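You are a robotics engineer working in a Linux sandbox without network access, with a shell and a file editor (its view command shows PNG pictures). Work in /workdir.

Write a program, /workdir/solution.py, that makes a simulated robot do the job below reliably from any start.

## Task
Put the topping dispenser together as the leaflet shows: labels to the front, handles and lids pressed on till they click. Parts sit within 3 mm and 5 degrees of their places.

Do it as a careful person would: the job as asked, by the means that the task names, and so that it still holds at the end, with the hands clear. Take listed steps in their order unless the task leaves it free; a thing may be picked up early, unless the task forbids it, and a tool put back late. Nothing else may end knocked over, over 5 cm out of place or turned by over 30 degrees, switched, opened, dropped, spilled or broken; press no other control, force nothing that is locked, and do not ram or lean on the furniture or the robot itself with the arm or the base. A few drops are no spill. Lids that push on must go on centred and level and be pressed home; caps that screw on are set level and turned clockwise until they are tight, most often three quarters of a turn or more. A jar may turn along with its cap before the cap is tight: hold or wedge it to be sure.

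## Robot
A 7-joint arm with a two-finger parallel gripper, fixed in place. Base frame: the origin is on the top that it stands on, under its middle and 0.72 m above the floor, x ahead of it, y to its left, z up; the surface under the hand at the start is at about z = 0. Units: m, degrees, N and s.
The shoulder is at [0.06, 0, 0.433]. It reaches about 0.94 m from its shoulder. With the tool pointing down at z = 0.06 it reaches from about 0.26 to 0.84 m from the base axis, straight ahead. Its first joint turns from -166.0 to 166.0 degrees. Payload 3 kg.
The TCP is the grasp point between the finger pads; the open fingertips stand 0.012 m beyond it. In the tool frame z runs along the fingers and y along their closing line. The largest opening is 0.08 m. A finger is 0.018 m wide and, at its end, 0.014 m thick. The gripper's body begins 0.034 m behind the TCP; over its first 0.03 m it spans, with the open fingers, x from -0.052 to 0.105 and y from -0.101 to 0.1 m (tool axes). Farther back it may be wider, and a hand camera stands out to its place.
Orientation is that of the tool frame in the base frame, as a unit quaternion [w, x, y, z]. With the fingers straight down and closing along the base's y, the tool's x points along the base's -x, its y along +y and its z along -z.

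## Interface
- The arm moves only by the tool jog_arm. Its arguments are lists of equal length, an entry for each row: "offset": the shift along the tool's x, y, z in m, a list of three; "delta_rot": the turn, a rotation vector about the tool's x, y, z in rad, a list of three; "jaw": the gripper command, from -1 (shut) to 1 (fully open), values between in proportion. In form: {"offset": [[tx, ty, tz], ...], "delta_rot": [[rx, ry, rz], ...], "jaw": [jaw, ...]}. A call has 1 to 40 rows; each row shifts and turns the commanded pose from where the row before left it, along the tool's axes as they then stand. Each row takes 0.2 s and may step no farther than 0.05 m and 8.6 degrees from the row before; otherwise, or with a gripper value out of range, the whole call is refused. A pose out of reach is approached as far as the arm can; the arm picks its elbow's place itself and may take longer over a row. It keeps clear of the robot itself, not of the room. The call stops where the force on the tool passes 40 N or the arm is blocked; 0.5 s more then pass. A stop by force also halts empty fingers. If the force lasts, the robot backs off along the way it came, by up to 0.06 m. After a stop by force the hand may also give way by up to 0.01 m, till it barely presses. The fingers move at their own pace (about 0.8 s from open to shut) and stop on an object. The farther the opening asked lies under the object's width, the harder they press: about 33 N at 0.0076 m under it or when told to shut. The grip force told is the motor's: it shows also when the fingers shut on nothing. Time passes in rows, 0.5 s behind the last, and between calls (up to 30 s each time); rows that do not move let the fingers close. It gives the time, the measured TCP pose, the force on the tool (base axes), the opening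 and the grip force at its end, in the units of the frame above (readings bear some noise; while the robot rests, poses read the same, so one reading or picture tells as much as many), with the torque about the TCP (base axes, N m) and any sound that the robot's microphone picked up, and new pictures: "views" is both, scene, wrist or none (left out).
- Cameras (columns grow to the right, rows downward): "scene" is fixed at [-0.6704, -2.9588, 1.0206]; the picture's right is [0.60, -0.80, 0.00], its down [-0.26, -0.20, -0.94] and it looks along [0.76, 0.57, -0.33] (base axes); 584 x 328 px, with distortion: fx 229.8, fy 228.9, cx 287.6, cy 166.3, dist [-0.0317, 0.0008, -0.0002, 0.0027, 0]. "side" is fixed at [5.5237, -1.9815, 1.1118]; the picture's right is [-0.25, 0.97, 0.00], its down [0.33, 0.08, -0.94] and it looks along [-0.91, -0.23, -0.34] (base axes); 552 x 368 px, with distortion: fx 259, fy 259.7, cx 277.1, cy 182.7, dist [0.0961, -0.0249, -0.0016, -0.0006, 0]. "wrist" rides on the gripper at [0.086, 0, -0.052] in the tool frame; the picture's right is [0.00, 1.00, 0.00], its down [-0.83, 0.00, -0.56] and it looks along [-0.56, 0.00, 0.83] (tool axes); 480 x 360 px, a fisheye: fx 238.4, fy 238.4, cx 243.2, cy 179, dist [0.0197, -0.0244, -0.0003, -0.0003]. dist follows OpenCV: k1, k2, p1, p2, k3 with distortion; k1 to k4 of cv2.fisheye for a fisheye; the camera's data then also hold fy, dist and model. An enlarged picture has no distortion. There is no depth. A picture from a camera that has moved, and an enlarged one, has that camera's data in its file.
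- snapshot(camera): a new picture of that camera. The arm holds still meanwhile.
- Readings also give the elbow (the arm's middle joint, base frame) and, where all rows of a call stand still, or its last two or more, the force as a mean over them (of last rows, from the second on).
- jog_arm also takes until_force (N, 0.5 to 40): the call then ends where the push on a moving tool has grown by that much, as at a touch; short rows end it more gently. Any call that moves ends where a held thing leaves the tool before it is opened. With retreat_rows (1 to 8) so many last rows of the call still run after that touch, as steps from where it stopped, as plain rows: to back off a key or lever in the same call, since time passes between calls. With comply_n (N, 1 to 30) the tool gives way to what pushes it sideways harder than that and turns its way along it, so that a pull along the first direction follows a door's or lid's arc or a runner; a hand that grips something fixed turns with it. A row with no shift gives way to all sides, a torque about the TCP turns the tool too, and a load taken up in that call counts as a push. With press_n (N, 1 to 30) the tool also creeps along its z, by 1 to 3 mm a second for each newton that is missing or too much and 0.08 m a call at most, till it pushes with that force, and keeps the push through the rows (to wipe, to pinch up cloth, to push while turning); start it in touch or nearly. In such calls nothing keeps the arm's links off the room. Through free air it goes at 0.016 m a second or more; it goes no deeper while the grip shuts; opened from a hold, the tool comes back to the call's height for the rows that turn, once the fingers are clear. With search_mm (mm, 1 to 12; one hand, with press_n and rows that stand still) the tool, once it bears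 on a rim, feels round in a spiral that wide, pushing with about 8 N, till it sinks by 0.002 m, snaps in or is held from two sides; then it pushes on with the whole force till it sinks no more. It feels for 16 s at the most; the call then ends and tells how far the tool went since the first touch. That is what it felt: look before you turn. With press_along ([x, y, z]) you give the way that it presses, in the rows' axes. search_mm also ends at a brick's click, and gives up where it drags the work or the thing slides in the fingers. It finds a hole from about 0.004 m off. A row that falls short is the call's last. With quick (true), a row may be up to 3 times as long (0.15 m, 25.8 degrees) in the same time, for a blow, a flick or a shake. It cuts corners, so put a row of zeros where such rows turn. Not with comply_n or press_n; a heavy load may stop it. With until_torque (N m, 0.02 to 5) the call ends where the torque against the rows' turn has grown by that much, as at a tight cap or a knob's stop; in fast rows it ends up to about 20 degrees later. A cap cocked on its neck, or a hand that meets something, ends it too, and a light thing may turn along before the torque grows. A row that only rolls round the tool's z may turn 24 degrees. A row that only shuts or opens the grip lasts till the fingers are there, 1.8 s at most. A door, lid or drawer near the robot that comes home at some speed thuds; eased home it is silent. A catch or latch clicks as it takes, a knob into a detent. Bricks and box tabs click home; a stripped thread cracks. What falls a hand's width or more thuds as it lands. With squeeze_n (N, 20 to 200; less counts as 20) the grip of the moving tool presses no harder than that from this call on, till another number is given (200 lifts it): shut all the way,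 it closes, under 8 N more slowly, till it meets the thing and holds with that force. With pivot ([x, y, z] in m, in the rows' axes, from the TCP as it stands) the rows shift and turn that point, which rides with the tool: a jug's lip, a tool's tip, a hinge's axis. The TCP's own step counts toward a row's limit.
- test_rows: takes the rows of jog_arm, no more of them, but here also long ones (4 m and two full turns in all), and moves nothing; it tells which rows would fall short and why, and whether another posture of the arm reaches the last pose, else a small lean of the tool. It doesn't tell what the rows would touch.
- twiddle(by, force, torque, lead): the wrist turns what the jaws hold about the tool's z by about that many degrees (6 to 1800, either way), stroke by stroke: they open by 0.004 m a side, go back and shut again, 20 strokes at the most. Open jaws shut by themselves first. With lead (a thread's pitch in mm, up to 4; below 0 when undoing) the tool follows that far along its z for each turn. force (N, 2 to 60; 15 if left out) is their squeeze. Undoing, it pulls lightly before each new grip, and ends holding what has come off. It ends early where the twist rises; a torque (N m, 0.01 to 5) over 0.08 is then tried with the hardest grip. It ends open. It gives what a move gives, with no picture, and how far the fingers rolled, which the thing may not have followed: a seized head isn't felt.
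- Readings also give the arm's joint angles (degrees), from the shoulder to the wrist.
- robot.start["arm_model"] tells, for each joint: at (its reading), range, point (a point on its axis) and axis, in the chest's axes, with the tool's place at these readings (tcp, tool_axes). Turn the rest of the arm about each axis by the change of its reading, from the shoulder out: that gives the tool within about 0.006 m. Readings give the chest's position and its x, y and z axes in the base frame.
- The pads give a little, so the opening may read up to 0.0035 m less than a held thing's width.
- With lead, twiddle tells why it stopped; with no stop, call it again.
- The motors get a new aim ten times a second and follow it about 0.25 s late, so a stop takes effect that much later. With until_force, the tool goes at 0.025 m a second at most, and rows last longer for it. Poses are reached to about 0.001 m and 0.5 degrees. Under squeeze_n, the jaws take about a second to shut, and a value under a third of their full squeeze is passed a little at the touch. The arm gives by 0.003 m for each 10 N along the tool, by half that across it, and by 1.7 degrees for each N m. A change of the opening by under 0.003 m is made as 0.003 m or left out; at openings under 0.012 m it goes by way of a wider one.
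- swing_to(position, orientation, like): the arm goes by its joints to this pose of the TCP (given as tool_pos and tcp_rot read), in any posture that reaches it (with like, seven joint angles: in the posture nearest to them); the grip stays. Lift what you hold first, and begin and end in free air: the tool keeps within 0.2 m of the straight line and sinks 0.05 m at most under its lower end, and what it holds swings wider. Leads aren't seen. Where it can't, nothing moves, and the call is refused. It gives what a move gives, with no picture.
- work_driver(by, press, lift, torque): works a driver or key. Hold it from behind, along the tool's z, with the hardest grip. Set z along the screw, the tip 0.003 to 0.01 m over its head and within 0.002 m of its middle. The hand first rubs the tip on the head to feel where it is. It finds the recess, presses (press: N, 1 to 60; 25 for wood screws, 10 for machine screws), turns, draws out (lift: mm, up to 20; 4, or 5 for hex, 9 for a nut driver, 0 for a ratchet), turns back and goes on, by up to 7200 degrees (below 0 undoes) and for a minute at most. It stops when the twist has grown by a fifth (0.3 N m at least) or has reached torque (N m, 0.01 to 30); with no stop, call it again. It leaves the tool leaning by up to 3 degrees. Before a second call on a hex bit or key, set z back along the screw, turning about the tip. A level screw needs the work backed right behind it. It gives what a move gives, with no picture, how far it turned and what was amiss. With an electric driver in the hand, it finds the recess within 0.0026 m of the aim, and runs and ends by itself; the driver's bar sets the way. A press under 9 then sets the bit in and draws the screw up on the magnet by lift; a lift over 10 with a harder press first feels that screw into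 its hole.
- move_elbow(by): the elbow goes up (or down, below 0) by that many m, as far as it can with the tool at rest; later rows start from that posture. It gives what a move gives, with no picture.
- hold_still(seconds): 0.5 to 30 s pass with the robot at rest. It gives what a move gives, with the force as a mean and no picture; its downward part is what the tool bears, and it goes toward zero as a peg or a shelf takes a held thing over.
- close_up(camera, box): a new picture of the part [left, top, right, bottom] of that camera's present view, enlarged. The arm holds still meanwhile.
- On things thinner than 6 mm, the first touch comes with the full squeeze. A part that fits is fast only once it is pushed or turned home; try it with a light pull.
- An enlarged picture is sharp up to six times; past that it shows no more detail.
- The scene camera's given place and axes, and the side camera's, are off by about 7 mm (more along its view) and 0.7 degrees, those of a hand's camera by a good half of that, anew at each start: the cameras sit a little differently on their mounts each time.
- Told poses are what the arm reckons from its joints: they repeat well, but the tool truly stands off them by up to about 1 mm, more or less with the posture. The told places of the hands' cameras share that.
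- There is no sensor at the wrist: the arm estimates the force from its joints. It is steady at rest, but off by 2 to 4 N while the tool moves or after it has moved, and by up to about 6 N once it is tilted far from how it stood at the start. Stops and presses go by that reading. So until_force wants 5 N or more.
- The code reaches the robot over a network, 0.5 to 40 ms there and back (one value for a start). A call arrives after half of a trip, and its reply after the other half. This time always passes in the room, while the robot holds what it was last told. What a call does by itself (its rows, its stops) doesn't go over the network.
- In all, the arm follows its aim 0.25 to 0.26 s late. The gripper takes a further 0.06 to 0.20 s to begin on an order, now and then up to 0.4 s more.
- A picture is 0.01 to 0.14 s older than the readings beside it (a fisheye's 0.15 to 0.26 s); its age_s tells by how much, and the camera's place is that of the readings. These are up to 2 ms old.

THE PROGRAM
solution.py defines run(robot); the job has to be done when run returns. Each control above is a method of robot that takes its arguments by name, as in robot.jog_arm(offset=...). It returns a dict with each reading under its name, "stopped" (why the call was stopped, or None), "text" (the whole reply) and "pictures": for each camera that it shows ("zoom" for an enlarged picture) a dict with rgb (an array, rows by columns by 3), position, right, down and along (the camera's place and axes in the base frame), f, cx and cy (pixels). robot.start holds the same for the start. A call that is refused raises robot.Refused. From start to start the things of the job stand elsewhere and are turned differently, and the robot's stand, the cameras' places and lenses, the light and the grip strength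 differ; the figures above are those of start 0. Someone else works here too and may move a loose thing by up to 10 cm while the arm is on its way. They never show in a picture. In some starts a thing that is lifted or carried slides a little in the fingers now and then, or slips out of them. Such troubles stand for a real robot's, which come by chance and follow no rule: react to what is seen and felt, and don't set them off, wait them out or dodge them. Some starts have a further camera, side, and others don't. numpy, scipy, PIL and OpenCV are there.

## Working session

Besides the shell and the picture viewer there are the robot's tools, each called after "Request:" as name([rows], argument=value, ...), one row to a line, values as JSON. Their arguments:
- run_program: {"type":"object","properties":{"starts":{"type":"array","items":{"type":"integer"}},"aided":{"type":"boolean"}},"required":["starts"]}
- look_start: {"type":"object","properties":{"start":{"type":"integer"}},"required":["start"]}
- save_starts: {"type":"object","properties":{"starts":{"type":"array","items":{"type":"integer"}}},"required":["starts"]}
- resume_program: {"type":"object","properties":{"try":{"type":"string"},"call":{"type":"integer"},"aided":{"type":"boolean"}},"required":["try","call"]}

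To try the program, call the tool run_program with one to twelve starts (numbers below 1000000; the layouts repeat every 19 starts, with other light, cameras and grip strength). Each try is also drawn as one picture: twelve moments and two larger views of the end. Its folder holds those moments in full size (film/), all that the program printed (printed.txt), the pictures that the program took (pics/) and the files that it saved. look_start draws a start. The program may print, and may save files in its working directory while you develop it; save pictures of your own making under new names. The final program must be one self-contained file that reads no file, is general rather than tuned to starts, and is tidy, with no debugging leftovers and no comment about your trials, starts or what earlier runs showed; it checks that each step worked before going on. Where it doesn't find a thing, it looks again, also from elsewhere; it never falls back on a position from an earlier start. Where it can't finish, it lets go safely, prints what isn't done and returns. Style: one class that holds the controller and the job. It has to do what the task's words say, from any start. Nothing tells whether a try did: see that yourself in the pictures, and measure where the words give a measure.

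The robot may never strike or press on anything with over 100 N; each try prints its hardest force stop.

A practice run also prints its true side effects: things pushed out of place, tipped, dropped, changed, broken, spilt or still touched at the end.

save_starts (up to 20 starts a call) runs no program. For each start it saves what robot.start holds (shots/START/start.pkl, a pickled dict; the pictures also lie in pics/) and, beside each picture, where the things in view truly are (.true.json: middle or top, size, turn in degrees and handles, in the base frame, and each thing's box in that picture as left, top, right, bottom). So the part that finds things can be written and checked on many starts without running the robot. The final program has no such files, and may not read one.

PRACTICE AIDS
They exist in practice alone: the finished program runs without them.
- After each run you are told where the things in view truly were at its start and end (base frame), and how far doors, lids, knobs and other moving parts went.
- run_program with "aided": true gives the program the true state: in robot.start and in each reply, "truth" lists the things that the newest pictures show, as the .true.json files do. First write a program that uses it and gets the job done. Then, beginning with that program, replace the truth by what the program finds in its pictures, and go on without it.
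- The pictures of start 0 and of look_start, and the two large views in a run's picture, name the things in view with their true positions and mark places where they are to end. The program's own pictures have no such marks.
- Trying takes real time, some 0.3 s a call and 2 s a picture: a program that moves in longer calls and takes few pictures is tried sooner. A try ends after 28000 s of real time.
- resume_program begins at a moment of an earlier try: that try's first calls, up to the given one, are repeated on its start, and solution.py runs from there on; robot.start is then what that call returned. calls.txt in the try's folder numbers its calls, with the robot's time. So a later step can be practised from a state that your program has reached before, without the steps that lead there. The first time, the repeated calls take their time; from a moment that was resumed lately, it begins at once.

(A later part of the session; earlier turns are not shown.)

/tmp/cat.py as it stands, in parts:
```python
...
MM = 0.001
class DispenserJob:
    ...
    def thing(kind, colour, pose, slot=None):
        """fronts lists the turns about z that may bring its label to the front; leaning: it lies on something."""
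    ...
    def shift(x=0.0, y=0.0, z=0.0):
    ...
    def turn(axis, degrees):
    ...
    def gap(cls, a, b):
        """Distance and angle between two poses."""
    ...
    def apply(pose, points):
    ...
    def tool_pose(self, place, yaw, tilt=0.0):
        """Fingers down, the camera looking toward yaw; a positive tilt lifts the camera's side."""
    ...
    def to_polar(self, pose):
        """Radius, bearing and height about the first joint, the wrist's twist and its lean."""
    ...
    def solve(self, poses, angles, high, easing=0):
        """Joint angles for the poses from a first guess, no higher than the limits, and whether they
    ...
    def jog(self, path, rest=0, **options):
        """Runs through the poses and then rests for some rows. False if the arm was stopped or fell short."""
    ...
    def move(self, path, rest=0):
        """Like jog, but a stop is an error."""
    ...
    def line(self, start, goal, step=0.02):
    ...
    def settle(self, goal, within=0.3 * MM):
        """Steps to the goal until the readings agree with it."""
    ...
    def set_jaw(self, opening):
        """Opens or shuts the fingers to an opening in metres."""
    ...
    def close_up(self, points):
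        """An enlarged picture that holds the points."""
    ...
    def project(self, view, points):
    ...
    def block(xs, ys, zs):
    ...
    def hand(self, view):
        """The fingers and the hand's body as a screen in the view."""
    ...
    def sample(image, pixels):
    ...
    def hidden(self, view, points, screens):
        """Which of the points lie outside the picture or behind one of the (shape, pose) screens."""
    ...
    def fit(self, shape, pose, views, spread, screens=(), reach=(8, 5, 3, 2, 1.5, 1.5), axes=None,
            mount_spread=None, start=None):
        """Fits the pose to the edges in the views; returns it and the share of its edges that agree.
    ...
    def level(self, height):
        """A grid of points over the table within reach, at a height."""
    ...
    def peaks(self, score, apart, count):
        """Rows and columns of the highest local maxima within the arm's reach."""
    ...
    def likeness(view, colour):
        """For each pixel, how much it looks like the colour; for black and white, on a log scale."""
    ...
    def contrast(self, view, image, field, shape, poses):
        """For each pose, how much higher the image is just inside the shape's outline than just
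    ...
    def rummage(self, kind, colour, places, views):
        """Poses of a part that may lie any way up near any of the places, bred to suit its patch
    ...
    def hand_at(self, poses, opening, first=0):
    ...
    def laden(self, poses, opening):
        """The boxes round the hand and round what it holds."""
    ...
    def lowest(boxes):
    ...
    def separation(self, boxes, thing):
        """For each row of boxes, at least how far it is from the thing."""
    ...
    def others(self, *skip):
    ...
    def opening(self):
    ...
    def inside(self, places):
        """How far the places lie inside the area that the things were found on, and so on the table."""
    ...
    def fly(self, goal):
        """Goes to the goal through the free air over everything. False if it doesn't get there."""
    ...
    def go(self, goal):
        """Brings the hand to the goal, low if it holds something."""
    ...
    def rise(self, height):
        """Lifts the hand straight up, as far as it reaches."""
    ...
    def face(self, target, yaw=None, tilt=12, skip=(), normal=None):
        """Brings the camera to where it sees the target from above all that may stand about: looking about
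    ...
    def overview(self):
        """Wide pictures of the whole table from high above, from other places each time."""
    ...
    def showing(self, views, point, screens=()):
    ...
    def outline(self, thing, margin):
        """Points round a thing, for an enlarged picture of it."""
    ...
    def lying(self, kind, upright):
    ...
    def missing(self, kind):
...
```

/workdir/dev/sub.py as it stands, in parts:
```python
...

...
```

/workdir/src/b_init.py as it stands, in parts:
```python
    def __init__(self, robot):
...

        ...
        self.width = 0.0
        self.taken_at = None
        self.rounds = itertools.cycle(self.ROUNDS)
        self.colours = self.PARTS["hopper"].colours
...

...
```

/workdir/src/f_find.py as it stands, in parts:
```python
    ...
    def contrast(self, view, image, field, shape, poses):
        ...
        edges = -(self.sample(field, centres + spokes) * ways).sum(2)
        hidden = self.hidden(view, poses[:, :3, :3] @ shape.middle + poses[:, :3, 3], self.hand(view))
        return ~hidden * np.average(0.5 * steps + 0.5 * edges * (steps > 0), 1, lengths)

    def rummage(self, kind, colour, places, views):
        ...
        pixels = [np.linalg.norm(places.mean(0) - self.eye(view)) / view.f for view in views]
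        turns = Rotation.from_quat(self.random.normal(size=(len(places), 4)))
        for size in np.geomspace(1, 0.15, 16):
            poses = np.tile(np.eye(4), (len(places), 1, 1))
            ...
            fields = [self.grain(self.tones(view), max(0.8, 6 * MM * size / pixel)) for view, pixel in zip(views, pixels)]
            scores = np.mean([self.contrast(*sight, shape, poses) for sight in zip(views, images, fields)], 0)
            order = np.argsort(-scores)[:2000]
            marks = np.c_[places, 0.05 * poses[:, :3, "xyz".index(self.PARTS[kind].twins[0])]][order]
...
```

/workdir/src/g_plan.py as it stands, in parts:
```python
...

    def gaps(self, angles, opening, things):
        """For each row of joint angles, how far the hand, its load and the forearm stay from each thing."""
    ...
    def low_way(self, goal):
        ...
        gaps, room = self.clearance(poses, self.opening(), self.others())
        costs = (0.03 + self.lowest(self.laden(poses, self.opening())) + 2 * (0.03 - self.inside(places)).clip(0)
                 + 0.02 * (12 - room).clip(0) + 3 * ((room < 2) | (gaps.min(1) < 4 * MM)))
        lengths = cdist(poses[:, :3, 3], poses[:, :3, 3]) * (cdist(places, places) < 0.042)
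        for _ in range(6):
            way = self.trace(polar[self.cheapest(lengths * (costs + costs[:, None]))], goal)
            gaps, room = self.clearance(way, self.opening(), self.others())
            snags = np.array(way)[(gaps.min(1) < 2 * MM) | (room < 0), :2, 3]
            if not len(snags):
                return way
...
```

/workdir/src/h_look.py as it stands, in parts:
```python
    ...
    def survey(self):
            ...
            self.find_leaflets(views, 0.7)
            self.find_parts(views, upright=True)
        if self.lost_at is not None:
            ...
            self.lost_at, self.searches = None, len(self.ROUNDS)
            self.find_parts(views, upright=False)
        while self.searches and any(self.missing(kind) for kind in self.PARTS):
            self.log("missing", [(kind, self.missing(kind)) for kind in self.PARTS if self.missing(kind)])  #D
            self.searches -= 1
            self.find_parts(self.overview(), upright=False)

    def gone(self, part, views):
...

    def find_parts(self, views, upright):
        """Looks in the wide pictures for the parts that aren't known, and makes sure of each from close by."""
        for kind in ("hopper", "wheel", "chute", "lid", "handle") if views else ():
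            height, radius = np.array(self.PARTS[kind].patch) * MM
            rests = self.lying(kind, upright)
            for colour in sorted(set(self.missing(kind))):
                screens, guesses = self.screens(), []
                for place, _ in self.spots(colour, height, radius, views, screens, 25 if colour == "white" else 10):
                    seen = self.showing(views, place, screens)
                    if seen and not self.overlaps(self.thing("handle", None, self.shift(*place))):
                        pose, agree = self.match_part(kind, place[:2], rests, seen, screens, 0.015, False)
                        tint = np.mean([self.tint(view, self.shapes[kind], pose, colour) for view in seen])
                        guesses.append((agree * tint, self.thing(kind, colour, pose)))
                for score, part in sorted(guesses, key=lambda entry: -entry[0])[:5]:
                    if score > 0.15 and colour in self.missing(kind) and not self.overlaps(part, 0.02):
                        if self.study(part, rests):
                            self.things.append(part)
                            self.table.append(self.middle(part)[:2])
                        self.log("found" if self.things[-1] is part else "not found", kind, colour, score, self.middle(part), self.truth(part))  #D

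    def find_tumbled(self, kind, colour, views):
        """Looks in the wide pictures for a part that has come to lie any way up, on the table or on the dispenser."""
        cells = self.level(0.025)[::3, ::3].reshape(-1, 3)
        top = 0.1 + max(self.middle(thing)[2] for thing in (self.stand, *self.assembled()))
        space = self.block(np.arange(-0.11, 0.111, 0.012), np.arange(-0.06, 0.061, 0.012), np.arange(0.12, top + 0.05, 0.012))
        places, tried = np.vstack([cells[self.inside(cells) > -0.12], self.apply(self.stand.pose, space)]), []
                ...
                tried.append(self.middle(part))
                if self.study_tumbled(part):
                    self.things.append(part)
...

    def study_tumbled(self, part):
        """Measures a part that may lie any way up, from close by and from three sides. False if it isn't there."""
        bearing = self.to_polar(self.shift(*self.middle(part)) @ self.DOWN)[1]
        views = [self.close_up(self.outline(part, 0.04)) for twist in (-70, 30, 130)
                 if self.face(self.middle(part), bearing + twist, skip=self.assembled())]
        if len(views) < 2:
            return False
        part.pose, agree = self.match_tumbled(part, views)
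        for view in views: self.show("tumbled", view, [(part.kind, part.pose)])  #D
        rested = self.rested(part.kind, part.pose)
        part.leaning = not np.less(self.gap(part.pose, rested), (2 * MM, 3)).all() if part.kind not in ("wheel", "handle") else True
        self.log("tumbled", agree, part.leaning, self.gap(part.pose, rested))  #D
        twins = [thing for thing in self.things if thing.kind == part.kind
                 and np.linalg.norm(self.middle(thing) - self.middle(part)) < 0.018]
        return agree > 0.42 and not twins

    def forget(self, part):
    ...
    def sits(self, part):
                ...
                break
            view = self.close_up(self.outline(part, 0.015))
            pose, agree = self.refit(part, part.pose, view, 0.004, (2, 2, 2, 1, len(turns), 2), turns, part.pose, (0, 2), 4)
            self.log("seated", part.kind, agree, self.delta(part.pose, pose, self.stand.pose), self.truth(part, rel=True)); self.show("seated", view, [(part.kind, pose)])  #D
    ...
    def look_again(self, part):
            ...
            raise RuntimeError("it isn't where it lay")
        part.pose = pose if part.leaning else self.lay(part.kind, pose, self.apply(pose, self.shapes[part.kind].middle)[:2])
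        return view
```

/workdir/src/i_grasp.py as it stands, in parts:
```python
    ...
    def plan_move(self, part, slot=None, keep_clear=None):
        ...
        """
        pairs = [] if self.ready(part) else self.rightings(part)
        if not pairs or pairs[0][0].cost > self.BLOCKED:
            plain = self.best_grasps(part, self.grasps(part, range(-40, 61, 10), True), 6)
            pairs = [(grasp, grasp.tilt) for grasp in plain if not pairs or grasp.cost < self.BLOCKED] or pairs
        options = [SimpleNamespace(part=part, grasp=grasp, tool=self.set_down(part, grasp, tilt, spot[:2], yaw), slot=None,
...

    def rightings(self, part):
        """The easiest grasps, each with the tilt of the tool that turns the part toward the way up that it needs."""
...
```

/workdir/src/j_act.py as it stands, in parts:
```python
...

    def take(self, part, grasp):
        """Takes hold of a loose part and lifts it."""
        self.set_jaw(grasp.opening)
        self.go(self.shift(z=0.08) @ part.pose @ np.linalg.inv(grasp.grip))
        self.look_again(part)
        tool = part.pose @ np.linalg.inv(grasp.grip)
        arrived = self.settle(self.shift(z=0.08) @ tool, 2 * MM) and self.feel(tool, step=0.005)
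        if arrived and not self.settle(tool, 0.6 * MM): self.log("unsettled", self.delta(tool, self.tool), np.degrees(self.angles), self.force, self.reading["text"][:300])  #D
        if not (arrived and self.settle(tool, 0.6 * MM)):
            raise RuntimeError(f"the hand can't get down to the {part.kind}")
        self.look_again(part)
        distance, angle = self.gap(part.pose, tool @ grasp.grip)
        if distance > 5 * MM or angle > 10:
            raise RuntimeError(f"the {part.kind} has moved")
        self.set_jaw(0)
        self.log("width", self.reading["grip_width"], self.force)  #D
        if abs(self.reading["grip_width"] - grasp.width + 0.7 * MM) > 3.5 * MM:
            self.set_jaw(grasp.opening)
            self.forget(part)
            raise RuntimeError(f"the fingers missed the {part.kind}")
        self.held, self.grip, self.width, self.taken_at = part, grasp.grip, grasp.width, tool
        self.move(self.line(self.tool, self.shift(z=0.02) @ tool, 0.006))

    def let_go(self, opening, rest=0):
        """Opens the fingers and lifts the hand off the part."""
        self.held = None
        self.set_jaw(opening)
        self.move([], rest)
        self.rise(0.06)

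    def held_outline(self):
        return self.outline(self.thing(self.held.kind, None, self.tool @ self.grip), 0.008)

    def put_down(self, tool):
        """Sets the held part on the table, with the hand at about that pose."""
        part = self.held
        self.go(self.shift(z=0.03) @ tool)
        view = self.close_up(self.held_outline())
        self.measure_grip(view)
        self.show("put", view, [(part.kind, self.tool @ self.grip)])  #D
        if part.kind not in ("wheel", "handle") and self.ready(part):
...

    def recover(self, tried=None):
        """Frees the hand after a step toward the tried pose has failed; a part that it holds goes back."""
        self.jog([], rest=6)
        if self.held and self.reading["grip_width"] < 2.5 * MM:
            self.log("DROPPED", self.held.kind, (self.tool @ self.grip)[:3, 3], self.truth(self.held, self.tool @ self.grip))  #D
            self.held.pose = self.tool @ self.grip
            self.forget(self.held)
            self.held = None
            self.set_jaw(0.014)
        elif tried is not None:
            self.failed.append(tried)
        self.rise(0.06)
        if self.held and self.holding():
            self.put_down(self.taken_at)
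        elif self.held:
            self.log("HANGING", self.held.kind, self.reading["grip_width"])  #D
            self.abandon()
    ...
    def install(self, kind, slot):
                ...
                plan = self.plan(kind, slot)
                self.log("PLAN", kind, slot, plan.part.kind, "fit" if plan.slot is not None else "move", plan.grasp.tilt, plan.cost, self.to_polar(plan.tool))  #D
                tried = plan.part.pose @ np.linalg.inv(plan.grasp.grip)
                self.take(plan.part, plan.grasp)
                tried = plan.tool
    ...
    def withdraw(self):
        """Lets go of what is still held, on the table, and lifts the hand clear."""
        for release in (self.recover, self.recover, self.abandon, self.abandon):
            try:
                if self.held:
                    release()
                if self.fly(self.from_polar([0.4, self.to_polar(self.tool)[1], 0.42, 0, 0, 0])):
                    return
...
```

```bash
cd /workdir && cp -r src bak/src_ctx8 && cat dev/t50.py && cat dev/rp.py && cat dev/build.py && cat dev/lg.sh
```

```text
# Monte Carlo: parts dropped along their carry; is there a way to take them?
from t10 import *
import os,pickle
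rng=np.random.default_rng(int(os.environ.get('S',0)))
def cases(s,n=2):
    j=world(s); j.things=[t for t in j.things if t.pose[2,3]>-0.5]
    j.table+=[j.middle(t)[:2] for t in j.loose()]+list(j.apply(j.stand.pose,j.shapes['stand'].corners)[:,:2])
    order=sorted((0,1),key=lambda sl:j.to_polar(j.stand.pose@j.shift(0.1*sl-0.05)@j.DOWN)[0])
    for k in j.PARTS:
        for slot in order:
            c=[p for p in j.loose(k) if k!='hopper' or p.colour==j.colours[slot]]
            if not c: return
            part=c[0]; home=part.pose; goal=j.goal(k,slot)
            for i in range(n):
                u=rng.uniform(0,1)**1.5; h=0.03+u*goal[2,3]*1.2
                xy=home[:2,3]+u*(goal[:2,3]-home[:2,3])+rng.normal(0,0.015+0.3*h,2)
                rests=j.lying(k,False); R=rests[rng.choice(len(rests))]
                spin=j.turn('z',90*rng.integers(4)) if k=='hopper' else np.eye(4)
                part.pose=j.lay(k,j.turn('z',rng.uniform(0,360))@R@spin,xy)
                b=j.boxes(k,[part.pose]); dep=[(j.separation(b,t)[0],t.kind) for t in j.others(part)]
                yield j,part,slot,min(dep),j.separation(b,j.stand)[0]
            part.pose=goal; part.slot=slot
if __name__=='__main__':
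  tot=dict(ok=0,over=0,stand=0,fail=0)
  for s in [int(a) for a in sys.argv[1:]] or D:
    for j,part,slot,dep,ds in cases(s):
        loc=(np.linalg.solve(j.stand.pose,j.shift(*j.middle(part)))[:2,3]*1000).round()
        if ds<-0.004: tot['stand']+=1; continue
        if dep[0]<-0.004 and dep[1]!='robot' or dep[0]<-0.03: tot['over']+=1; continue
        keep=list(j.things); pose=part.pose
        p=j.plan_move(part) or (j.plan_fit(part,slot) if j.ready(part) else None)
        j.things=keep; part.pose=pose
        tot['ok' if p else 'fail']+=1
        if not p: print(s,part.kind,'up',part.pose[2,:3].round(1),'r %.2f'%j.to_polar(j.shift(*j.middle(part))@j.DOWN)[0],'loc',loc,'gap %.0f'%(ds*1000),'%s %.0f'%(dep[1],dep[0]*1000),flush=True)
  print(tot)
from off import *
import json,pickle
def rdir(r): return glob.glob('/workdir/runs/%s_start%s'%tuple(r.split('_')))[0]
def rjob(r): return Job(SimpleNamespace(start=pickle.load(open(rdir(r)+'/start.pkl','rb'))))
def rviews(j,r,cam='wrist'):
    out=[]
    for f in sorted(glob.glob(rdir(r)+'/pics/*_%s.json'%cam)):
        p=json.load(open(f)); p['rgb']=cv2.imread(f[:-4]+'png')[:,:,::-1].copy()
        v=j.read_picture(p); v.tool=v.told@np.linalg.inv(j.LENS); v.opening=0.08; v.name=f.split('/')[-1]; out.append(v)
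    return out
def rstate(r,n):
    j=rjob(r); d=pickle.load(open(rdir(r)+'/d%03d.pkl'%n,'rb')); j.mount=d['mount']; j.grip=d['grip']; j.things=[]
    for k,c,P,slot,held in d['things']:
        t=j.thing(k,c,P); t.slot=slot; j.things.append(t)
        if held: j.held=t
        if k=='stand': j.stand=t
    v=SimpleNamespace(**d['view']); j.tool=v.tool; j.reading=dict(j.reading,grip_width=v.opening)
    return j,v,d
def rwide(j,r,n):
    d=pickle.load(open(rdir(r)+'/w%03d.pkl'%n,'rb')); p=dict(d['pic'],rgb=cv2.imdecode(d['jpg'],1))
    v=j.read_picture(p); v.tool=v.told@np.linalg.inv(j.LENS); v.opening=d['reading'].get('grip_width',0.014); v.truth=d['truth']; return v
def tdist(j,kind,pose,truth):
    c=j.apply(pose,j.shapes[kind].middle); ts=[t for t in truth if KIND.get(t['name'])==kind]
    if not ts: return 'T-'
    t=min(ts,key=lambda t:np.linalg.norm(t['centre']-c)); ax=pose[:3,1 if kind in('wheel','handle') else 2]
    return 'T%s t%s/%.0f'%(((c-t['centre'])*1000).round(),t['tilt'],np.degrees(np.arccos(ax[2])))
import sys,glob,re
src=''.join(open(f).read() for f in sorted(glob.glob('/workdir/src/*.py')))
if len(sys.argv)>1:
    src+=''.join('\n\n'+open('/workdir/dev/'+a+'.py').read() for a in sys.argv[1:])
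else:
    src=''.join(l for l in src.splitlines(True) if not l.rstrip().endswith('#D'))
open('/workdir/solution.py','w').write(src); compile(src,'solution.py','exec'); print(len(src.splitlines()),'lines')
#!/bin/bash
# lg.sh run [pattern] : short view of the logs
for d in /workdir/runs/$1_start${3:-*}; do echo "== $d"; grep -v " pic \|None stopped in row" $d/log.txt | grep -E "${2:-ERROR|push|press|ROUTE|astray|REFUSED|swing off|Trace|Error|missing|\*}" | cut -c6-${W:-190}; done
```

```bash
cd /workdir && cat dev/t41.py; cat dev/t13.py | head -70
```

```text
from t10 import *
import os
def fake(j):
    j.n=[0,0.]
    def swing(q):
        j.n[0]+=1; j.n[1]+=0.8+np.degrees(np.abs(q-j.angles).max())/42; j.angles=q; j.tool=j.forward(q[None])[0][0]; return True
    def jog(path,rest=0,**k):
        for p in path:
            q,ok=j.solve(p[None],j.angles[None],j.joint_range[:,1]); j.angles=q[0]; j.tool=j.forward(q)[0][0]
            if not ok[0]: return False
        return True
    j.swing=swing; j.jog=jog; j.reading=dict(j.reading,stopped=None)
    def op(w): j.jaw=w/0.04-1; j.reading['grip_width']=w
    j.set_jaw=op
if __name__=='__main__':
 for s in ([int(a) for a in sys.argv[1:]] or D):
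    j=world(s); j.things=[t for t in j.things if t.pose[2,3]>-0.5]; out=[]; t0=time.time(); tc=[]; fake(j)
    if os.environ.get('V'): j.log=lambda *a:print('   ',k,*a) if k==os.environ['V'] else 0
    j.table+=[j.middle(t)[:2] for t in j.loose()]+list(j.apply(j.stand.pose,j.shapes['stand'].corners)[:,:2])
    for k in j.PARTS:
        order=sorted((0,1),key=lambda sl:j.to_polar(j.stand.pose@j.shift(0.1*sl-0.05)@j.DOWN)[0])
        for slot in order:
            for n in range(6):
                keep=list(j.things)
                try: p=j.plan(k,slot)
                except RuntimeError as e:
                    j.things=keep; out.append('FAIL '+k); part=j.loose(k)[0]; part.pose=j.goal(k,slot); part.slot=slot; break
                j.log('PLAN',p.slot,p.cost,j.to_polar(p.tool))
                T=p.part.pose@np.linalg.inv(p.grasp.grip); j.set_jaw(p.grasp.opening); j.n=[0,0]
                t1=time.time(); ok=j.fly(j.shift(z=0.08)@T); tc.append(time.time()-t1); c='f%d'%j.n[0] if ok else 'NOFLY'
                if not ok: j.swing(j.postures([j.shift(z=0.08)@T])[0][0])
                if not j.jog(j.line(j.tool,T,0.005)): c+=' DOWN!'
                j.held,j.grip,j.width=p.part,p.grasp.grip,p.grasp.width
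                j.jog([j.shift(z=0.02)@T]); j.n=[0,0]
                goal=j.shift(z=0.03)@p.tool if p.slot is None else j.before(p.tool,p.standoff)
                if os.environ.get('V')==k and os.environ.get('P'):
                    w=j.low_way(goal) or [goal]; a,rm=j.postures(w)
                    for u in range(0,len(w),4): print(j.to_polar(w[u]),np.degrees(a[u]).round(),rm[u].round())
                if j.creep(goal): c+=' h%d'%j.n[0] if j.n[0] else ''
                else: c+=' FLOWN' if j.fly(goal) else ' STUCK'
                if not j.jog(j.line(j.tool,p.tool,0.005)): c+=' IN!'
                j.held=None; j.set_jaw(j.width+0.01)
                if p.cost>60: c+=' c%.0f'%p.cost
                if p.slot is None: p.part.pose=j.rested(p.part.kind,p.tool@p.grasp.grip)
                else: p.part.pose=j.goal(k,slot); p.part.slot=slot
                j.rise(0.06)
                if j.tool[2,3]-p.tool[2,3]<0.055: c+=' r%.0f'%((j.tool[2,3]-p.tool[2,3])*1000)
                if p.slot is None: out.append('mv-%s %s'%(p.part.kind[:2],c))
                else: out.append('%s %s'%(k[:2].upper(),c)); break
            else:
                out.append('LOOP '+k); part=j.loose(k)[0]; part.pose=j.goal(k,slot); part.slot=slot
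    print(s,'|'.join(out),'%.0fs %.1f'%(time.time()-t0,max(tc)),flush=True)
from t10 import *
from maps import drawmap
from scipy.spatial import ConvexHull
ims=[]
for s in ([int(a) for a in sys.argv[1:]] or D):
    j=world(s); out=[]; t0=time.time()
    j.table=ConvexHull([t.pose[:2,3] for t in j.things if t.kind!='leaflet']).equations
    for k in j.PARTS:
        order=sorted((0,1),key=lambda sl:j.to_polar(j.stand.pose@j.shift(0.1*sl-0.05)@j.DOWN)[0])
        for slot in order:
            for n in range(6):
                try: p=j.plan(k,slot)
                except RuntimeError as e:
                    out.append('FAIL '+k); part=j.loose(k)[0]; part.pose=j.goal(k,slot); part.slot=slot; break
                if p.slot is None:
                    p.part.pose=j.rested(p.part.kind,p.tool@p.grasp.grip); out.append('mv-%s %d/%.0f'%(p.part.kind[:2],p.grasp.tilt,p.cost))
                else:
                    p.part.pose=p.tool@p.grasp.grip; p.part.slot=slot; out.append('%s %d/%.0f'%(k[:2].upper(),p.grasp.tilt,p.cost)); break
            else:
                out.append('LOOP '+k); part=j.loose(k)[0]; part.pose=j.goal(k,slot); part.slot=slot
    print(s,' | '.join(out),'%.0fs'%(time.time()-t0),flush=True)
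```

```bash
cd /workdir && cat dev/t51.py dev/t52.py; ls runs | tail -30; cat dev/off.py | head -40
```

```text
from rp import *
def places(j,lost):
    cells=j.level(0.025)[::3,::3].reshape(-1,3); cells=cells[np.linalg.norm(cells[:,:2]-lost,axis=1)<0.3]
    top=max([0.105]+[j.middle(t)[2] for t in j.assembled()])+0.1
    vol=j.apply(j.stand.pose,j.block(np.arange(-0.11,0.111,0.012),np.arange(-0.06,0.061,0.012),np.arange(0.11,top,0.012)))
    return np.vstack([cells,vol])
for r,n,ws,kind,lost in (('030_31',27,(10,11,12),'chute',(0.485,-0.076)),('030_30',55,(27,28,29),'chute',(0.358,0.399)),('030_33',34,(64,65,66),'wheel',(0.26,0.2))):
    j,v,d=rstate(r,n); views=[rwide(j,r,w) for w in ws]; tr=sum([v.truth for v in views],[])
    print([(t.kind,t.slot) for t in j.things if t.kind==kind]); P=places(j,lost); t0=time.time()
    out=j.rummage(kind,j.PARTS[kind].colours[0],P,views); print(len(P),len(out),'%.1fs'%(time.time()-t0))
    seen=[]
    for pose,s in out:
        c=j.apply(pose,j.shapes[kind].middle)
        if all(np.linalg.norm(c-x)>0.04 for x in seen) or len(seen)<1: seen.append(c); print('  %.2f'%s,c.round(3),tdist(j,kind,pose,tr))
        if len(seen)>3: break
from rp import *
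from ds import sheet
import sys
cases=[('029_18',(65,66),'hopper','orange'),('029_18',(67,68),'hopper','orange'),('030_30',(58,59),'chute','black')]
if len(sys.argv)>1: cases=[(a.split(':')[0],tuple(map(int,a.split(':')[1].split(','))),None,None) for a in sys.argv[1:]]
for r,ns,kind,col in cases:
    j,v,d=rstate(r,ns[0]); views=[rstate(r,n)[1] for n in ns]; kind=d['items'][0][0]; col=col or j.missing(kind)[0]
    part=j.thing(kind,col,d['items'][0][1]); t0=time.time()
    for i in range(2):
        pose,a=j.match_tumbled(part,views); print(r,kind,'%.2f'%a,tdist(j,kind,pose,d['truth']),pose[2,:3].round(2),'%.1fs'%(time.time()-t0))
024_start1
024_start15
024_start16
024_start17
024_start18
024_start4
024_start6
024_start7
024_start8
025_start17
026_start0
026_start1
026_start18
026_start6
027_start17
028_start17
029_start0
029_start1
029_start18
029_start2
029_start3
029_start5
029_start6
029_start9
030_start26
030_start29
030_start30
030_start31
030_start33
030_start36
import sys,glob,numpy as np,cv2,time
sys.path.insert(0,'/workdir/dev')
from ds import load,sheet
from types import SimpleNamespace
def source():
    return ''.join(open(f).read() for f in sorted(glob.glob('/workdir/src/*.py')))
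NS={}
exec(compile(source(),'/tmp/cat.py','exec'),NS); open('/tmp/cat.py','w').write(source())
Job=NS['DispenserJob']; MM=0.001
Job.log=lambda self,*a:None
def job(d):
    return Job(SimpleNamespace(start=d['start']))
KIND={'dispenser stand':'stand','chute':'chute','paddle wheel':'wheel','green hopper':'hopper','orange hopper':'hopper','dispenser handle':'handle','hopper lid':'lid','leaflet':'leaflet'}
def tpose(j,t):
    k=KIND[t['name']]
    return j.shift(t['centre'][0],t['centre'][1],0.018 if k=='wheel' else 0)@j.turn('z',t['yaw'])
def draw(j,v,items,scale=2,screens=(),gamma=0.7):
    im=cv2.resize((255*(v.rgb/255.)**gamma).astype('uint8'),None,fx=scale,fy=scale,interpolation=cv2.INTER_CUBIC)
    for shape,pose in items:
        idx,n,w=j.edges(v,shape,pose,[*screens,*j.hand(v)])
        if not len(idx): continue
        p=j.project(v,j.apply(pose,shape.points[idx])); m,c=j.find_edges(v,p,n,2)
        for q,mm,cc in zip(p,m,c):
            col=(0,255,0) if abs(mm)<0.8 and cc>0.3 else (255,255,0) if abs(mm)<1.5 and cc>0.3 else (255,0,255)
            cv2.circle(im,tuple(int(round(x*8)) for x in (q+0.5)*scale-0.5),int(8*max(1,scale*1.0)),col,-1,cv2.LINE_AA,3)
    return im[::-1,::-1]
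def err(j,a,b):
    s=j.between(a,b); return np.r_[s[:3]*1000,np.degrees(s[3:])]
np.set_printoptions(precision=2,suppress=True,linewidth=170)
Job.delta=lambda *a,**k:0; Job.truth=lambda *a,**k:0; Job.show=lambda *a,**k:0
```

```bash
cd /workdir && cat > /tmp/e1.py <<'EOF'
import sys; sys.path.insert(0,'/workdir/dev')
from sub import *
sub('h_look','''            self.find_parts(views, upright=False)
        while''','''            self.find_parts(views, upright=False)
            self.find_tumbled(views)
        while''')
sub('h_look','''            self.find_parts(self.overview(), upright=False)
''','''            views = self.overview()
            self.find_parts(views, upright=False)
            self.find_tumbled(views)
''')
rep('h_look','find_parts','''
    def find_parts(self, views, upright):
        """Looks in the wide pictures for the parts that aren't known, and makes sure of each from close by.

        Parts that aren't upright have fallen, and so are likely to be near where the others lay.
        """
        prior = 1.0 if upright else np.exp((self.inside(self.level(0)) + 0.1).clip(None, 0) / 0.12)
        for kind in ("hopper", "wheel", "chute", "lid", "handle") if views else ():
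            height, radius = np.array(self.PARTS[kind].patch) * MM
            rests = self.lying(kind, upright)
            for colour in sorted(set(self.missing(kind))):
                screens, guesses = self.screens(), []
                for place in self.spots(colour, height, radius, views, screens, prior, 25 if colour == "white" else 10):
                    seen = self.showing(views, place, screens)
                    if seen and not self.overlaps(self.thing("handle", None, self.shift(*place))):
                        pose, agree = self.match_part(kind, place[:2], rests, seen, screens, 0.015, False)
                        tint = np.mean([self.tint(view, self.shapes[kind], pose, colour) for view in seen])
                        guesses.append((agree * tint, self.thing(kind, colour, pose)))
                for score, part in sorted(guesses, key=lambda entry: -entry[0])[:5]:
                    if score > 0.15 and colour in self.missing(kind) and not self.overlaps(part, 0.02):
                        if self.study(part, upright):
                            self.things.append(part)
                            self.table.append(self.middle(part)[:2])
                        self.log("found" if self.things[-1] is part else "not found", kind, colour, score, self.middle(part), self.truth(part))  #D
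''')
rep('f_find','spots','''
    def spots(self, colour, height, radius, views, screens, prior, count):
        """Places where a patch of the colour stands out from what is round it, weighed by the prior."""
        cells = self.level(height)
        ticks = np.arange(-16, 17) * self.CELL
        away = np.hypot(*np.meshgrid(ticks, ticks))
        inner, ring = (mask / np.float32(mask.sum()) for mask in
                       (away < 0.85 * radius, (away > 1.3 * radius) & (away < 1.3 * radius + 0.016)))
        votes, count_seen = 0, 0.3
        for view in views:
            seen = self.seen(view, cells, screens)
            patch = self.sample(self.likeness(view, colour), self.project(view, cells))
            votes = votes + seen * np.clip(cv2.filter2D(patch, -1, inner - ring), 0, 0.8)
            count_seen = count_seen + seen
        score = cv2.GaussianBlur(votes / count_seen, (0, 0), 1) * prior
        return [cells[top] for top in self.peaks(score - 0.08, 0.025, count)]
''')
rep('h_look','find_tumbled','''
    def find_tumbled(self, views):
        """Looks in the wide pictures for parts that have come to lie any way up, on the table or on the dispenser."""
        cells = self.level(0.025)[::3, ::3].reshape(-1, 3)
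        top = 0.15 + max(self.middle(thing)[2] for thing in (self.stand, *self.assembled()))
        space = self.block(*(np.arange(low, high, 0.012) for low, high in ((-0.11, 0.111), (-0.06, 0.061), (0.12, top))))
        places = np.vstack([cells[self.inside(cells) > -0.12], self.apply(self.stand.pose, space)])
        for kind in self.PARTS if views else ():
            for colour in sorted(set(self.missing(kind))):
                tried = []
                for pose, score in self.rummage(kind, colour, places, views):
                    part = self.thing(kind, colour, pose)
                    fresh = all(np.linalg.norm(self.middle(part) - place) > 0.05 for place in tried)
                    if score > 0.21 and fresh and len(tried) < 3 and colour in self.missing(kind):
                        tried.append(self.middle(part))
                        if self.study_tumbled(part):
                            self.things.append(part)
                        self.log("found tumbled" if self.things[-1] is part else "not found tumbled", kind, score, self.middle(part), self.truth(part))  #D
''')
rep('h_look','study_tumbled','''
    def study_tumbled(self, part):
        """Measures a part that may lie any way up, from close by and from three sides. False if it isn't there."""
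        bearing = self.to_polar(self.shift(*self.middle(part)) @ self.DOWN)[1]
        views = [self.close_up(self.outline(part, 0.04)) for twist in (-70, 30, 130)
                 if self.face(self.middle(part), bearing + twist, skip=self.assembled())]
        if len(views) < 2:
            return False
        part.pose, agree = self.match_tumbled(part, views)
        part.leaning = True
        for view in views: self.show("tumbled", view, [(part.kind, part.pose)])  #D
        self.log("tumbled", agree, len(views))  #D
        known = [thing for thing in self.things if thing.kind == part.kind
                 and np.linalg.norm(self.middle(thing) - self.middle(part)) < 0.018]
        return agree > 0.78 - 0.1 * len(views) and not known
''')
rep('h_look','study','''
    def study(self, part, upright):
        """Measures a loose part from close by, and from a second side if in doubt. False if it isn't there."""
        shape, screens, views, yaw = self.shapes[part.kind], self.screens(part), [], None
        rests = self.lying(part.kind, upright)
        for least in (0.62, 0.45):
            if self.face(self.middle(part), yaw, skip=[part]):
                views.append(self.close_up(self.outline(part, 0.025)))
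            if not views:
                break
            part.pose, agree = self.match_part(part.kind, self.middle(part)[:2], rests, views, screens, 0.02, True)
            if len(views) > 1 and not upright:
                pose, better = self.match_tumbled(part, views)
                self.log("leaning", agree, better, self.delta(part.pose, pose))  #D
                if better > agree + 0.1:
                    part.pose, agree, part.leaning = pose, better - 0.1, True
            tint = np.mean([self.tint(view, shape, part.pose, part.colour) for view in views])
            self.log("study", part.kind, agree, tint); self.show("study", views[-1], [(part.kind, part.pose)])  #D
            if agree < 0.28 or tint < 0.4:
                break
            if agree > least:
                self.read_sides(part, views[-1])
                return part.leaning or not self.overlaps(part)
            yaw = self.to_polar(self.tool)[[1, 3]].sum() + 120
        return False
''')
sub('h_look','''        part.pose = pose if part.leaning else self.lay(part.kind, pose, self.apply(pose, self.shapes[part.kind].middle)[:2])
        return view''','''        part.pose = pose if part.leaning else self.lay(part.kind, pose, self.apply(pose, shape.middle)[:2])
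        if part.kind == "chute":
            turned = pose @ self.turn("z", 90)
            better = self.fit(shape, turned, [view], spread, self.screens(part), (2, 1.5))[1]
            self.log("slots", agree, better)  #D
            if better > agree + 0.05:
                part.pose = turned
                raise RuntimeError("the chute's slots are on its other sides")
        return view''')
sub('h_look','''        view = self.close_up(self.outline(part, 0.015))
        turning =''','''        shape, view = self.shapes[part.kind], self.close_up(self.outline(part, 0.015))
        turning =''')
# rummage: mean over the views that show the place
sub('f_find','''        hidden = self.hidden(view, poses[:, :3, :3] @ shape.middle + poses[:, :3, 3], self.hand(view))
        return ~hidden * np.average(0.5 * steps + 0.5 * edges * (steps > 0), 1, lengths)''','''        return np.average(0.5 * steps + 0.5 * edges * (steps > 0), 1, lengths)''')
sub('f_find','''            scores = np.mean([self.contrast(*sight, shape, poses) for sight in zip(views, images, fields)], 0)
''','''            seen = np.array([~self.hidden(view, places, self.hand(view)) for view in views])
            contrasts = [self.contrast(*sight, shape, poses) for sight in zip(views, images, fields)]
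            scores = (seen * contrasts).sum(0) / (seen.sum(0) + 0.5)
''')
sub('f_find','''        turns = Rotation.from_quat(self.random.normal(size=(len(places), 4)))
''','''        places, turns = places.copy(), Rotation.from_quat(self.random.normal(size=(len(places), 4)))
''')
# handling
rep('j_act','take','''
    def take(self, part, grasp):
        """Takes hold of a loose part and lifts it clear."""
        self.set_jaw(grasp.opening)
        self.go(self.shift(z=0.08) @ part.pose @ np.linalg.inv(grasp.grip))
        self.look_again(part)
        tool = part.pose @ np.linalg.inv(grasp.grip)
        if not (self.settle(self.shift(z=0.08) @ tool, 2 * MM) and self.feel(tool, step=0.005)
                and self.settle(tool, 0.6 * MM)):
            self.log("unsettled", self.delta(tool, self.tool), np.degrees(self.angles), self.force, self.reading["text"][:300])  #D
            raise RuntimeError(f"the hand can't get down to the {part.kind}")
        self.look_again(part)
        distance, angle = self.gap(part.pose, tool @ grasp.grip)
        if distance > 5 * MM or angle > 10:
            raise RuntimeError(f"the {part.kind} has moved")
        self.set_jaw(0)
        self.log("width", self.reading["grip_width"], self.force)  #D
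        trouble = f"the fingers missed the {part.kind}"
        if abs(self.reading["grip_width"] - grasp.width + 0.7 * MM) < 3.5 * MM:
            self.held, self.grip, self.width, self.returns = part, grasp.grip, grasp.width, 0
            lifts = [self.shift(z=up) for up in np.arange(0.02, 0.1, 0.01)]
            if self.feel(lifts[np.argmax(self.room_round(part, lifts) > 0)] @ tool, 12, 0.005):
                return
            self.feel(tool)
            trouble = f"the {part.kind} is caught"
        self.let_go(grasp.opening)
        self.forget(part)
        raise RuntimeError(trouble)

    def shove(self, plan):
        """Pushes a loose part along the table with the shut fingers."""
        self.set_jaw(0.02)
        self.go(self.shift(z=0.08) @ plan.tool)
        self.look_again(plan.part)
        self.set_jaw(0)
        pushed = self.feel(plan.tool, step=0.005) and self.feel(self.shift(*plan.way) @ plan.tool, step=0.005)
        self.forget(plan.part)
        if not pushed:
            raise RuntimeError(f"the {plan.part.kind} can't be pushed")
        self.move([self.shift(*-0.1 * plan.way) @ self.tool])
        self.rise(0.06)
''')
rep('j_act','recover','''
    def recover(self, tried=None):
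        """Frees the hand after a step toward the tried pose has failed; a part that it holds goes back."""
        self.jog([], rest=6)
        if self.held and self.reading["grip_width"] < 2.5 * MM:
            self.log("DROPPED", self.held.kind, (self.tool @ self.grip)[:3, 3], self.truth(self.held, self.tool @ self.grip))  #D
            self.held.pose = self.tool @ self.grip
            self.forget(self.held)
            self.held = None
            self.set_jaw(0.014)
        elif tried is not None:
            self.failed.append(tried)
        self.rise(0.06)
        if self.held:
            self.put_back()
''')
rep('j_act','abandon','''
    def put_back(self):
        """Returns the held part to the table; where it isn't sure how that hangs in the fingers, from high up and by feel."""
        part, self.returns = self.held, self.returns + 1
        if self.returns == 1 and self.holding() and self.measure_grip(self.close_up(self.held_outline())):
            self.put_down(self.refuge)
            return
        self.log("HANGING", self.held.kind, self.reading["grip_width"], self.returns)  #D
        self.width = self.reading["grip_width"]
        if self.returns < 4 and not self.fly(self.shift(z=0.08) @ self.refuge):
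            raise RuntimeError("the arm can't get there")
        self.jog(self.line(self.tool, self.shift(z=self.refuge[2, 3] - self.tool[2, 3]) @ self.tool, 0.004), until_force=6)
        part.pose = self.tool @ self.grip
        self.forget(part)
        self.let_go(min(0.08, self.width + 0.02))
''')
sub('j_act','''                self.log("PLAN", kind, slot, plan.part.kind, "fit" if plan.slot is not None else "move", plan.grasp.tilt, plan.cost, self.to_polar(plan.tool))  #D
                tried = plan.part.pose @ np.linalg.inv(plan.grasp.grip)
''','''                self.log("PLAN", kind, slot, plan.part.kind, "fit" if plan.slot is not None else "move", plan.grasp.tilt if plan.grasp else "SHOVE", plan.cost, self.to_polar(plan.tool))  #D
                if plan.grasp is None:
                    tried = plan.tool
                    self.shove(plan)
                    continue
                tried = plan.part.pose @ np.linalg.inv(plan.grasp.grip)
                self.refuge = plan.tool if plan.part.leaning else tried
''')
sub('j_act','''        for release in (self.recover, self.recover, self.abandon, self.abandon):
            try:
                if self.held:
                    release()
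''','''        for _ in range(6):
            try:
                if self.held:
                    self.recover()
''')
sub('b_init','''        self.taken_at = None
''','''        self.refuge = None
        self.returns = 0
''')
sub('g_plan','''    def gaps(self, angles, opening, things):''','''    def room_round(self, part, shifts):
        """How far the part would be from the nearest thing after each of the shifts."""
        boxes = self.boxes(part.kind, np.array(shifts) @ part.pose)
        return np.min([self.separation(boxes, thing) for thing in self.others(part)], 0)

    def gaps(self, angles, opening, things):''')
sub('g_plan','''        costs = (0.03 + self.lowest(self.laden(poses, self.opening())) + 2 * (0.03 - self.inside(places)).clip(0)
                 + 0.02''','''        falls, inside = 0.03 + self.lowest(self.laden(poses, self.opening())).clip(0), self.inside(places)
        costs = (falls + 0.3 * np.exp(-(inside + 0.05).clip(0) / falls) + 2 * (0.03 - inside).clip(0)
                 + 0.02''')
# planning
sub('i_grasp','''        pairs = [] if self.ready(part) else self.rightings(part)
''','''        pairs = [] if self.ready(part) or part.leaning else self.rightings(part)
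''')
sub('i_grasp','''            pairs = [(grasp, grasp.tilt) for grasp in plain if not pairs or grasp.cost < self.BLOCKED] or pairs''',
'''            pairs = [(grasp, self.levelling(part, grasp)) for grasp in plain if not pairs or grasp.cost < self.BLOCKED] or pairs''')
sub('i_grasp','''    def rightings(self, part):''','''    def levelling(self, part, grasp):
        """The tilt of the tool at which the held part comes nearest to a way in which it can lie."""
        def lean(tilt):
            pose, axis = self.tool_pose((0, 0, 0), 0, tilt) @ grasp.grip, "xyz".index(self.PARTS[part.kind].twins[0])
            slopes = np.arcsin(np.clip([pose[2, axis], self.rested(part.kind, pose)[2, axis]], -1, 1))
            return np.degrees(np.ptp(slopes)) + abs(tilt) / 4

        return min(range(-40, 61, 4), key=lean) if part.leaning else grasp.tilt

    def plan_push(self, part):
        """The best way to push a part that can't be taken toward where there is more room, or None."""
        middle, top = self.middle(part), self.apply(part.pose, self.shapes[part.kind].corners)[:, 2].max()
        hands = np.array([self.tool_pose((0, 0, 0), yaw, tilt) for yaw in range(0, 360, 30) for tilt in range(-40, 61, 20)])
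        hands[:, 2, 3] = -self.lowest(self.hand_at(hands, 0))
        hands = np.vstack([self.shift(*middle[:2], share * top) @ hands for share in (0.3, 0.75)])
        plans = []
        for heading in range(0, 360, 20):
            way = 0.07 * self.turn("z", heading)[:3, 0]
            room = self.room_round(part, [self.shift(*share * way) for share in np.linspace(0, 1, 5)])
            if room.min() < min(room[0], 5 * MM) - 2 * MM or self.inside(middle + way) < min(0, self.inside(middle)):
                continue
            starts = np.array([self.shift(*-share * way) @ hands for share in np.arange(0.2, 1.1, 0.06)])
            gaps = self.separation(self.hand_at(starts.reshape(-1, 4, 4), 0), part).reshape(starts.shape[:2])
            starts = starts[np.argmax(gaps > 4 * MM, 0), range(len(hands))][gaps.max(0) > 4 * MM]
            starts = starts[(self.separation(self.hand_at(self.shift(*0.15 * way) @ starts, 0, 6), part) > 0)
                            & (self.separation(self.hand_at(self.shift(z=0.03) @ starts, 0), part) > 2 * MM)]
            if len(starts):
                costs = self.strain(part, starts, 0, [(0, 0, 0), (0, 0, 0.04), (0, 0, 0.08), way / 2, way, way + (0, 0, 0.05)])
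                costs += 300 * starts[:, 2, 3] + np.where(costs < self.BLOCKED, 0, np.inf)
                outward = min(np.linalg.norm((middle + way - self.shoulder)[:2]), 0.3)
                plans.append(SimpleNamespace(part=part, grasp=None, slot=None, tool=starts[costs.argmin()], way=way,
                                             cost=costs.min() - 1000 * (min(room[-1], 0.08) + outward)))
        return min((plan for plan in plans if np.isfinite(plan.cost)), key=lambda plan: plan.cost, default=None)

    def rightings(self, part):''')
rep('i_grasp','plan','''
    def plan_part(self, kind, slot):
        """The next move of a part of the kind toward the slot, or None."""
        parts = [part for part in self.loose(kind) if kind != "hopper" or part.colour == self.colours[slot]]
        if not parts:
            raise RuntimeError(f"no {kind} is to be seen")
        plans = [self.plan_fit(part, slot) for part in parts
                 if self.ready(part) and not part.leaning and (kind != "hopper" or self.find_label(part))]
        if min((plan.cost for plan in plans if plan), default=np.inf) > 0.8 * self.BLOCKED:
            plans += [self.plan_move(part, slot) for part in parts]
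        return (min(filter(None, plans), key=lambda plan: plan.cost + 40 * (plan.slot is None), default=None)
                or next(filter(None, map(self.plan_push, parts)), None))

    def plan(self, kind, slot):
        """The next move toward getting a part into the slot: first of all, of what is or will be in the way."""
        strays = [part for part in self.loose() if part.leaning] + ([] if self.assembled() else self.cramped())
        plan = next(filter(None, map(self.plan_move, strays)), None) or self.plan_part(kind, slot)
        for _ in range(3):
            blockers = self.in_the_way(plan.part, plan.grasp) if plan and plan.grasp else []
            if blockers:
                plan = self.plan_move(blockers[0], keep_clear=plan) or self.plan_push(blockers[0])
        if plan is None:
            for part in self.loose(kind):
                self.forget(part)
            raise RuntimeError(f"there is no way to take a {kind} and fit it")
        return plan
''')
EOF
python3 /tmp/e1.py && python3 dev/build.py dbg && cat > dev/t55.py <<'EOF'
from t50 import *
tot=dict(ok=0,fail=0,pushed=0,stand=0)
for s in [int(a) for a in sys.argv[1:]] or D:
    for j,part,slot,dep,ds in cases(s,2):
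        loc=(np.linalg.solve(j.stand.pose,j.shift(*j.middle(part)))[:2,3]*1000).round()
        if ds<-0.004 or dep[0]<-0.004 and dep[1]!='robot' or dep[0]<-0.03: tot['stand']+=1; continue
        if ds>0.05 and j.to_polar(j.shift(*j.middle(part))@j.DOWN)[0]>0.25: continue
        keep=list(j.things); pose=part.pose; out=[]
        for n in range(4):
            p=j.plan_move(part) or (j.plan_fit(part,slot) if j.ready(part) else None)
            if p: break
            t0=time.time(); q=j.plan_push(part)
            if not q: break
            out.append('%s %.1fs'%((j.stand.pose[:3,:3].T@q.way*1000).round()[:2],time.time()-t0)); part.pose=j.shift(*q.way*0.9)@part.pose
        j.things=keep; part.pose=pose
        tot['fail' if not p else 'pushed' if out else 'ok']+=1
        if out or not p: print(s,'OK' if p else 'FAIL',part.kind,'up',part.pose[2,:3].round(1),'r %.2f'%j.to_polar(j.shift(*j.middle(part))@j.DOWN)[0],'loc',loc,'gap %.0f'%(ds*1000),'%s %.0f'%(dep[1],dep[0]*1000),out,flush=True)
print(tot)
EOF
export OMP_NUM_THREADS=1; (timeout 550 python3 dev/t55.py 0 1 2 3 4 5 6 7 8 9 > /tmp/o1 2>&1 &  timeout 550 python3 dev/t55.py 10 11 12 13 14 15 16 17 18 > /tmp/o2 2>&1; wait); cat /tmp/o1 /tmp/o2
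```

```text
2090 lines
0 FAIL handle up [0. 1. 0.] r 0.45 loc [-119.   28.] gap -3 stand -3 []
0 OK lid up [ 0.6  0.  -0.8] r 0.31 loc [ 62. 108.] gap 10 stand 10 ['[-9. 69.] 1.6s']
2 FAIL hopper up [ 0.  0. -1.] r 0.25 loc [  26. -117.] gap 15 stand 15 []
3 OK lid up [ 0.6  0.  -0.8] r 0.45 loc [-126.  -62.] gap -3 stand -3 ['[-68.  18.] 0.9s', '[-40.  57.] 1.6s']
4 FAIL wheel up [0. 0. 1.] r 0.43 loc [67. 81.] gap -4 stand -4 []
4 FAIL handle up [0. 0. 1.] r 0.37 loc [125.  48.] gap 1 stand 1 []
4 FAIL lid up [ 0.6  0.  -0.8] r 0.47 loc [-123. -134.] gap 45 leaflet 34 ['[66. 23.] 0.8s']
5 FAIL wheel up [0. 0. 1.] r 0.33 loc [-128.  -18.] gap 0 stand 0 []
6 FAIL hopper up [ 0.  0. -1.] r 0.18 loc [193. -56.] gap 52 robot 22 ['[-59. -38.] 1.2s']
7 OK handle up [0. 0. 1.] r 0.35 loc [43. 97.] gap 16 stand 16 ['[-15.  68.] 1.4s']
8 FAIL hopper up [-0.  1.  0.] r 0.70 loc [133.  73.] gap 0 stand 0 []
9 FAIL wheel up [0. 0. 1.] r 0.49 loc [-50.  89.] gap 4 stand 4 []
{'ok': 47, 'fail': 9, 'pushed': 3, 'stand': 74}
11 OK hopper up [-0.  1.  0.] r 0.19 loc [-211.  203.] gap 96 robot 51 ['[-25. -65.] 2.5s']
13 FAIL handle up [0. 1. 0.] r 0.20 loc [-61. 166.] gap 82 robot -14 []
14 FAIL wheel up [0. 0. 1.] r 0.33 loc [ -52. -106.] gap 22 hopper 6 []
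14 FAIL wheel up [0. 0. 1.] r 0.19 loc [-145.   -1.] gap 13 stand 13 []
14 FAIL lid up [ 0.6  0.  -0.8] r 0.28 loc [-8. 94.] gap -1 stand -1 []
15 OK handle up [0. 0. 1.] r 0.45 loc [-53. -92.] gap 13 stand 13 ['[-12. -69.] 1.4s']
16 FAIL hopper up [ 0.  0. -1.] r 0.22 loc [ 57. 102.] gap 2 stand 2 []
{'ok': 43, 'fail': 5, 'pushed': 2, 'stand': 77}
```

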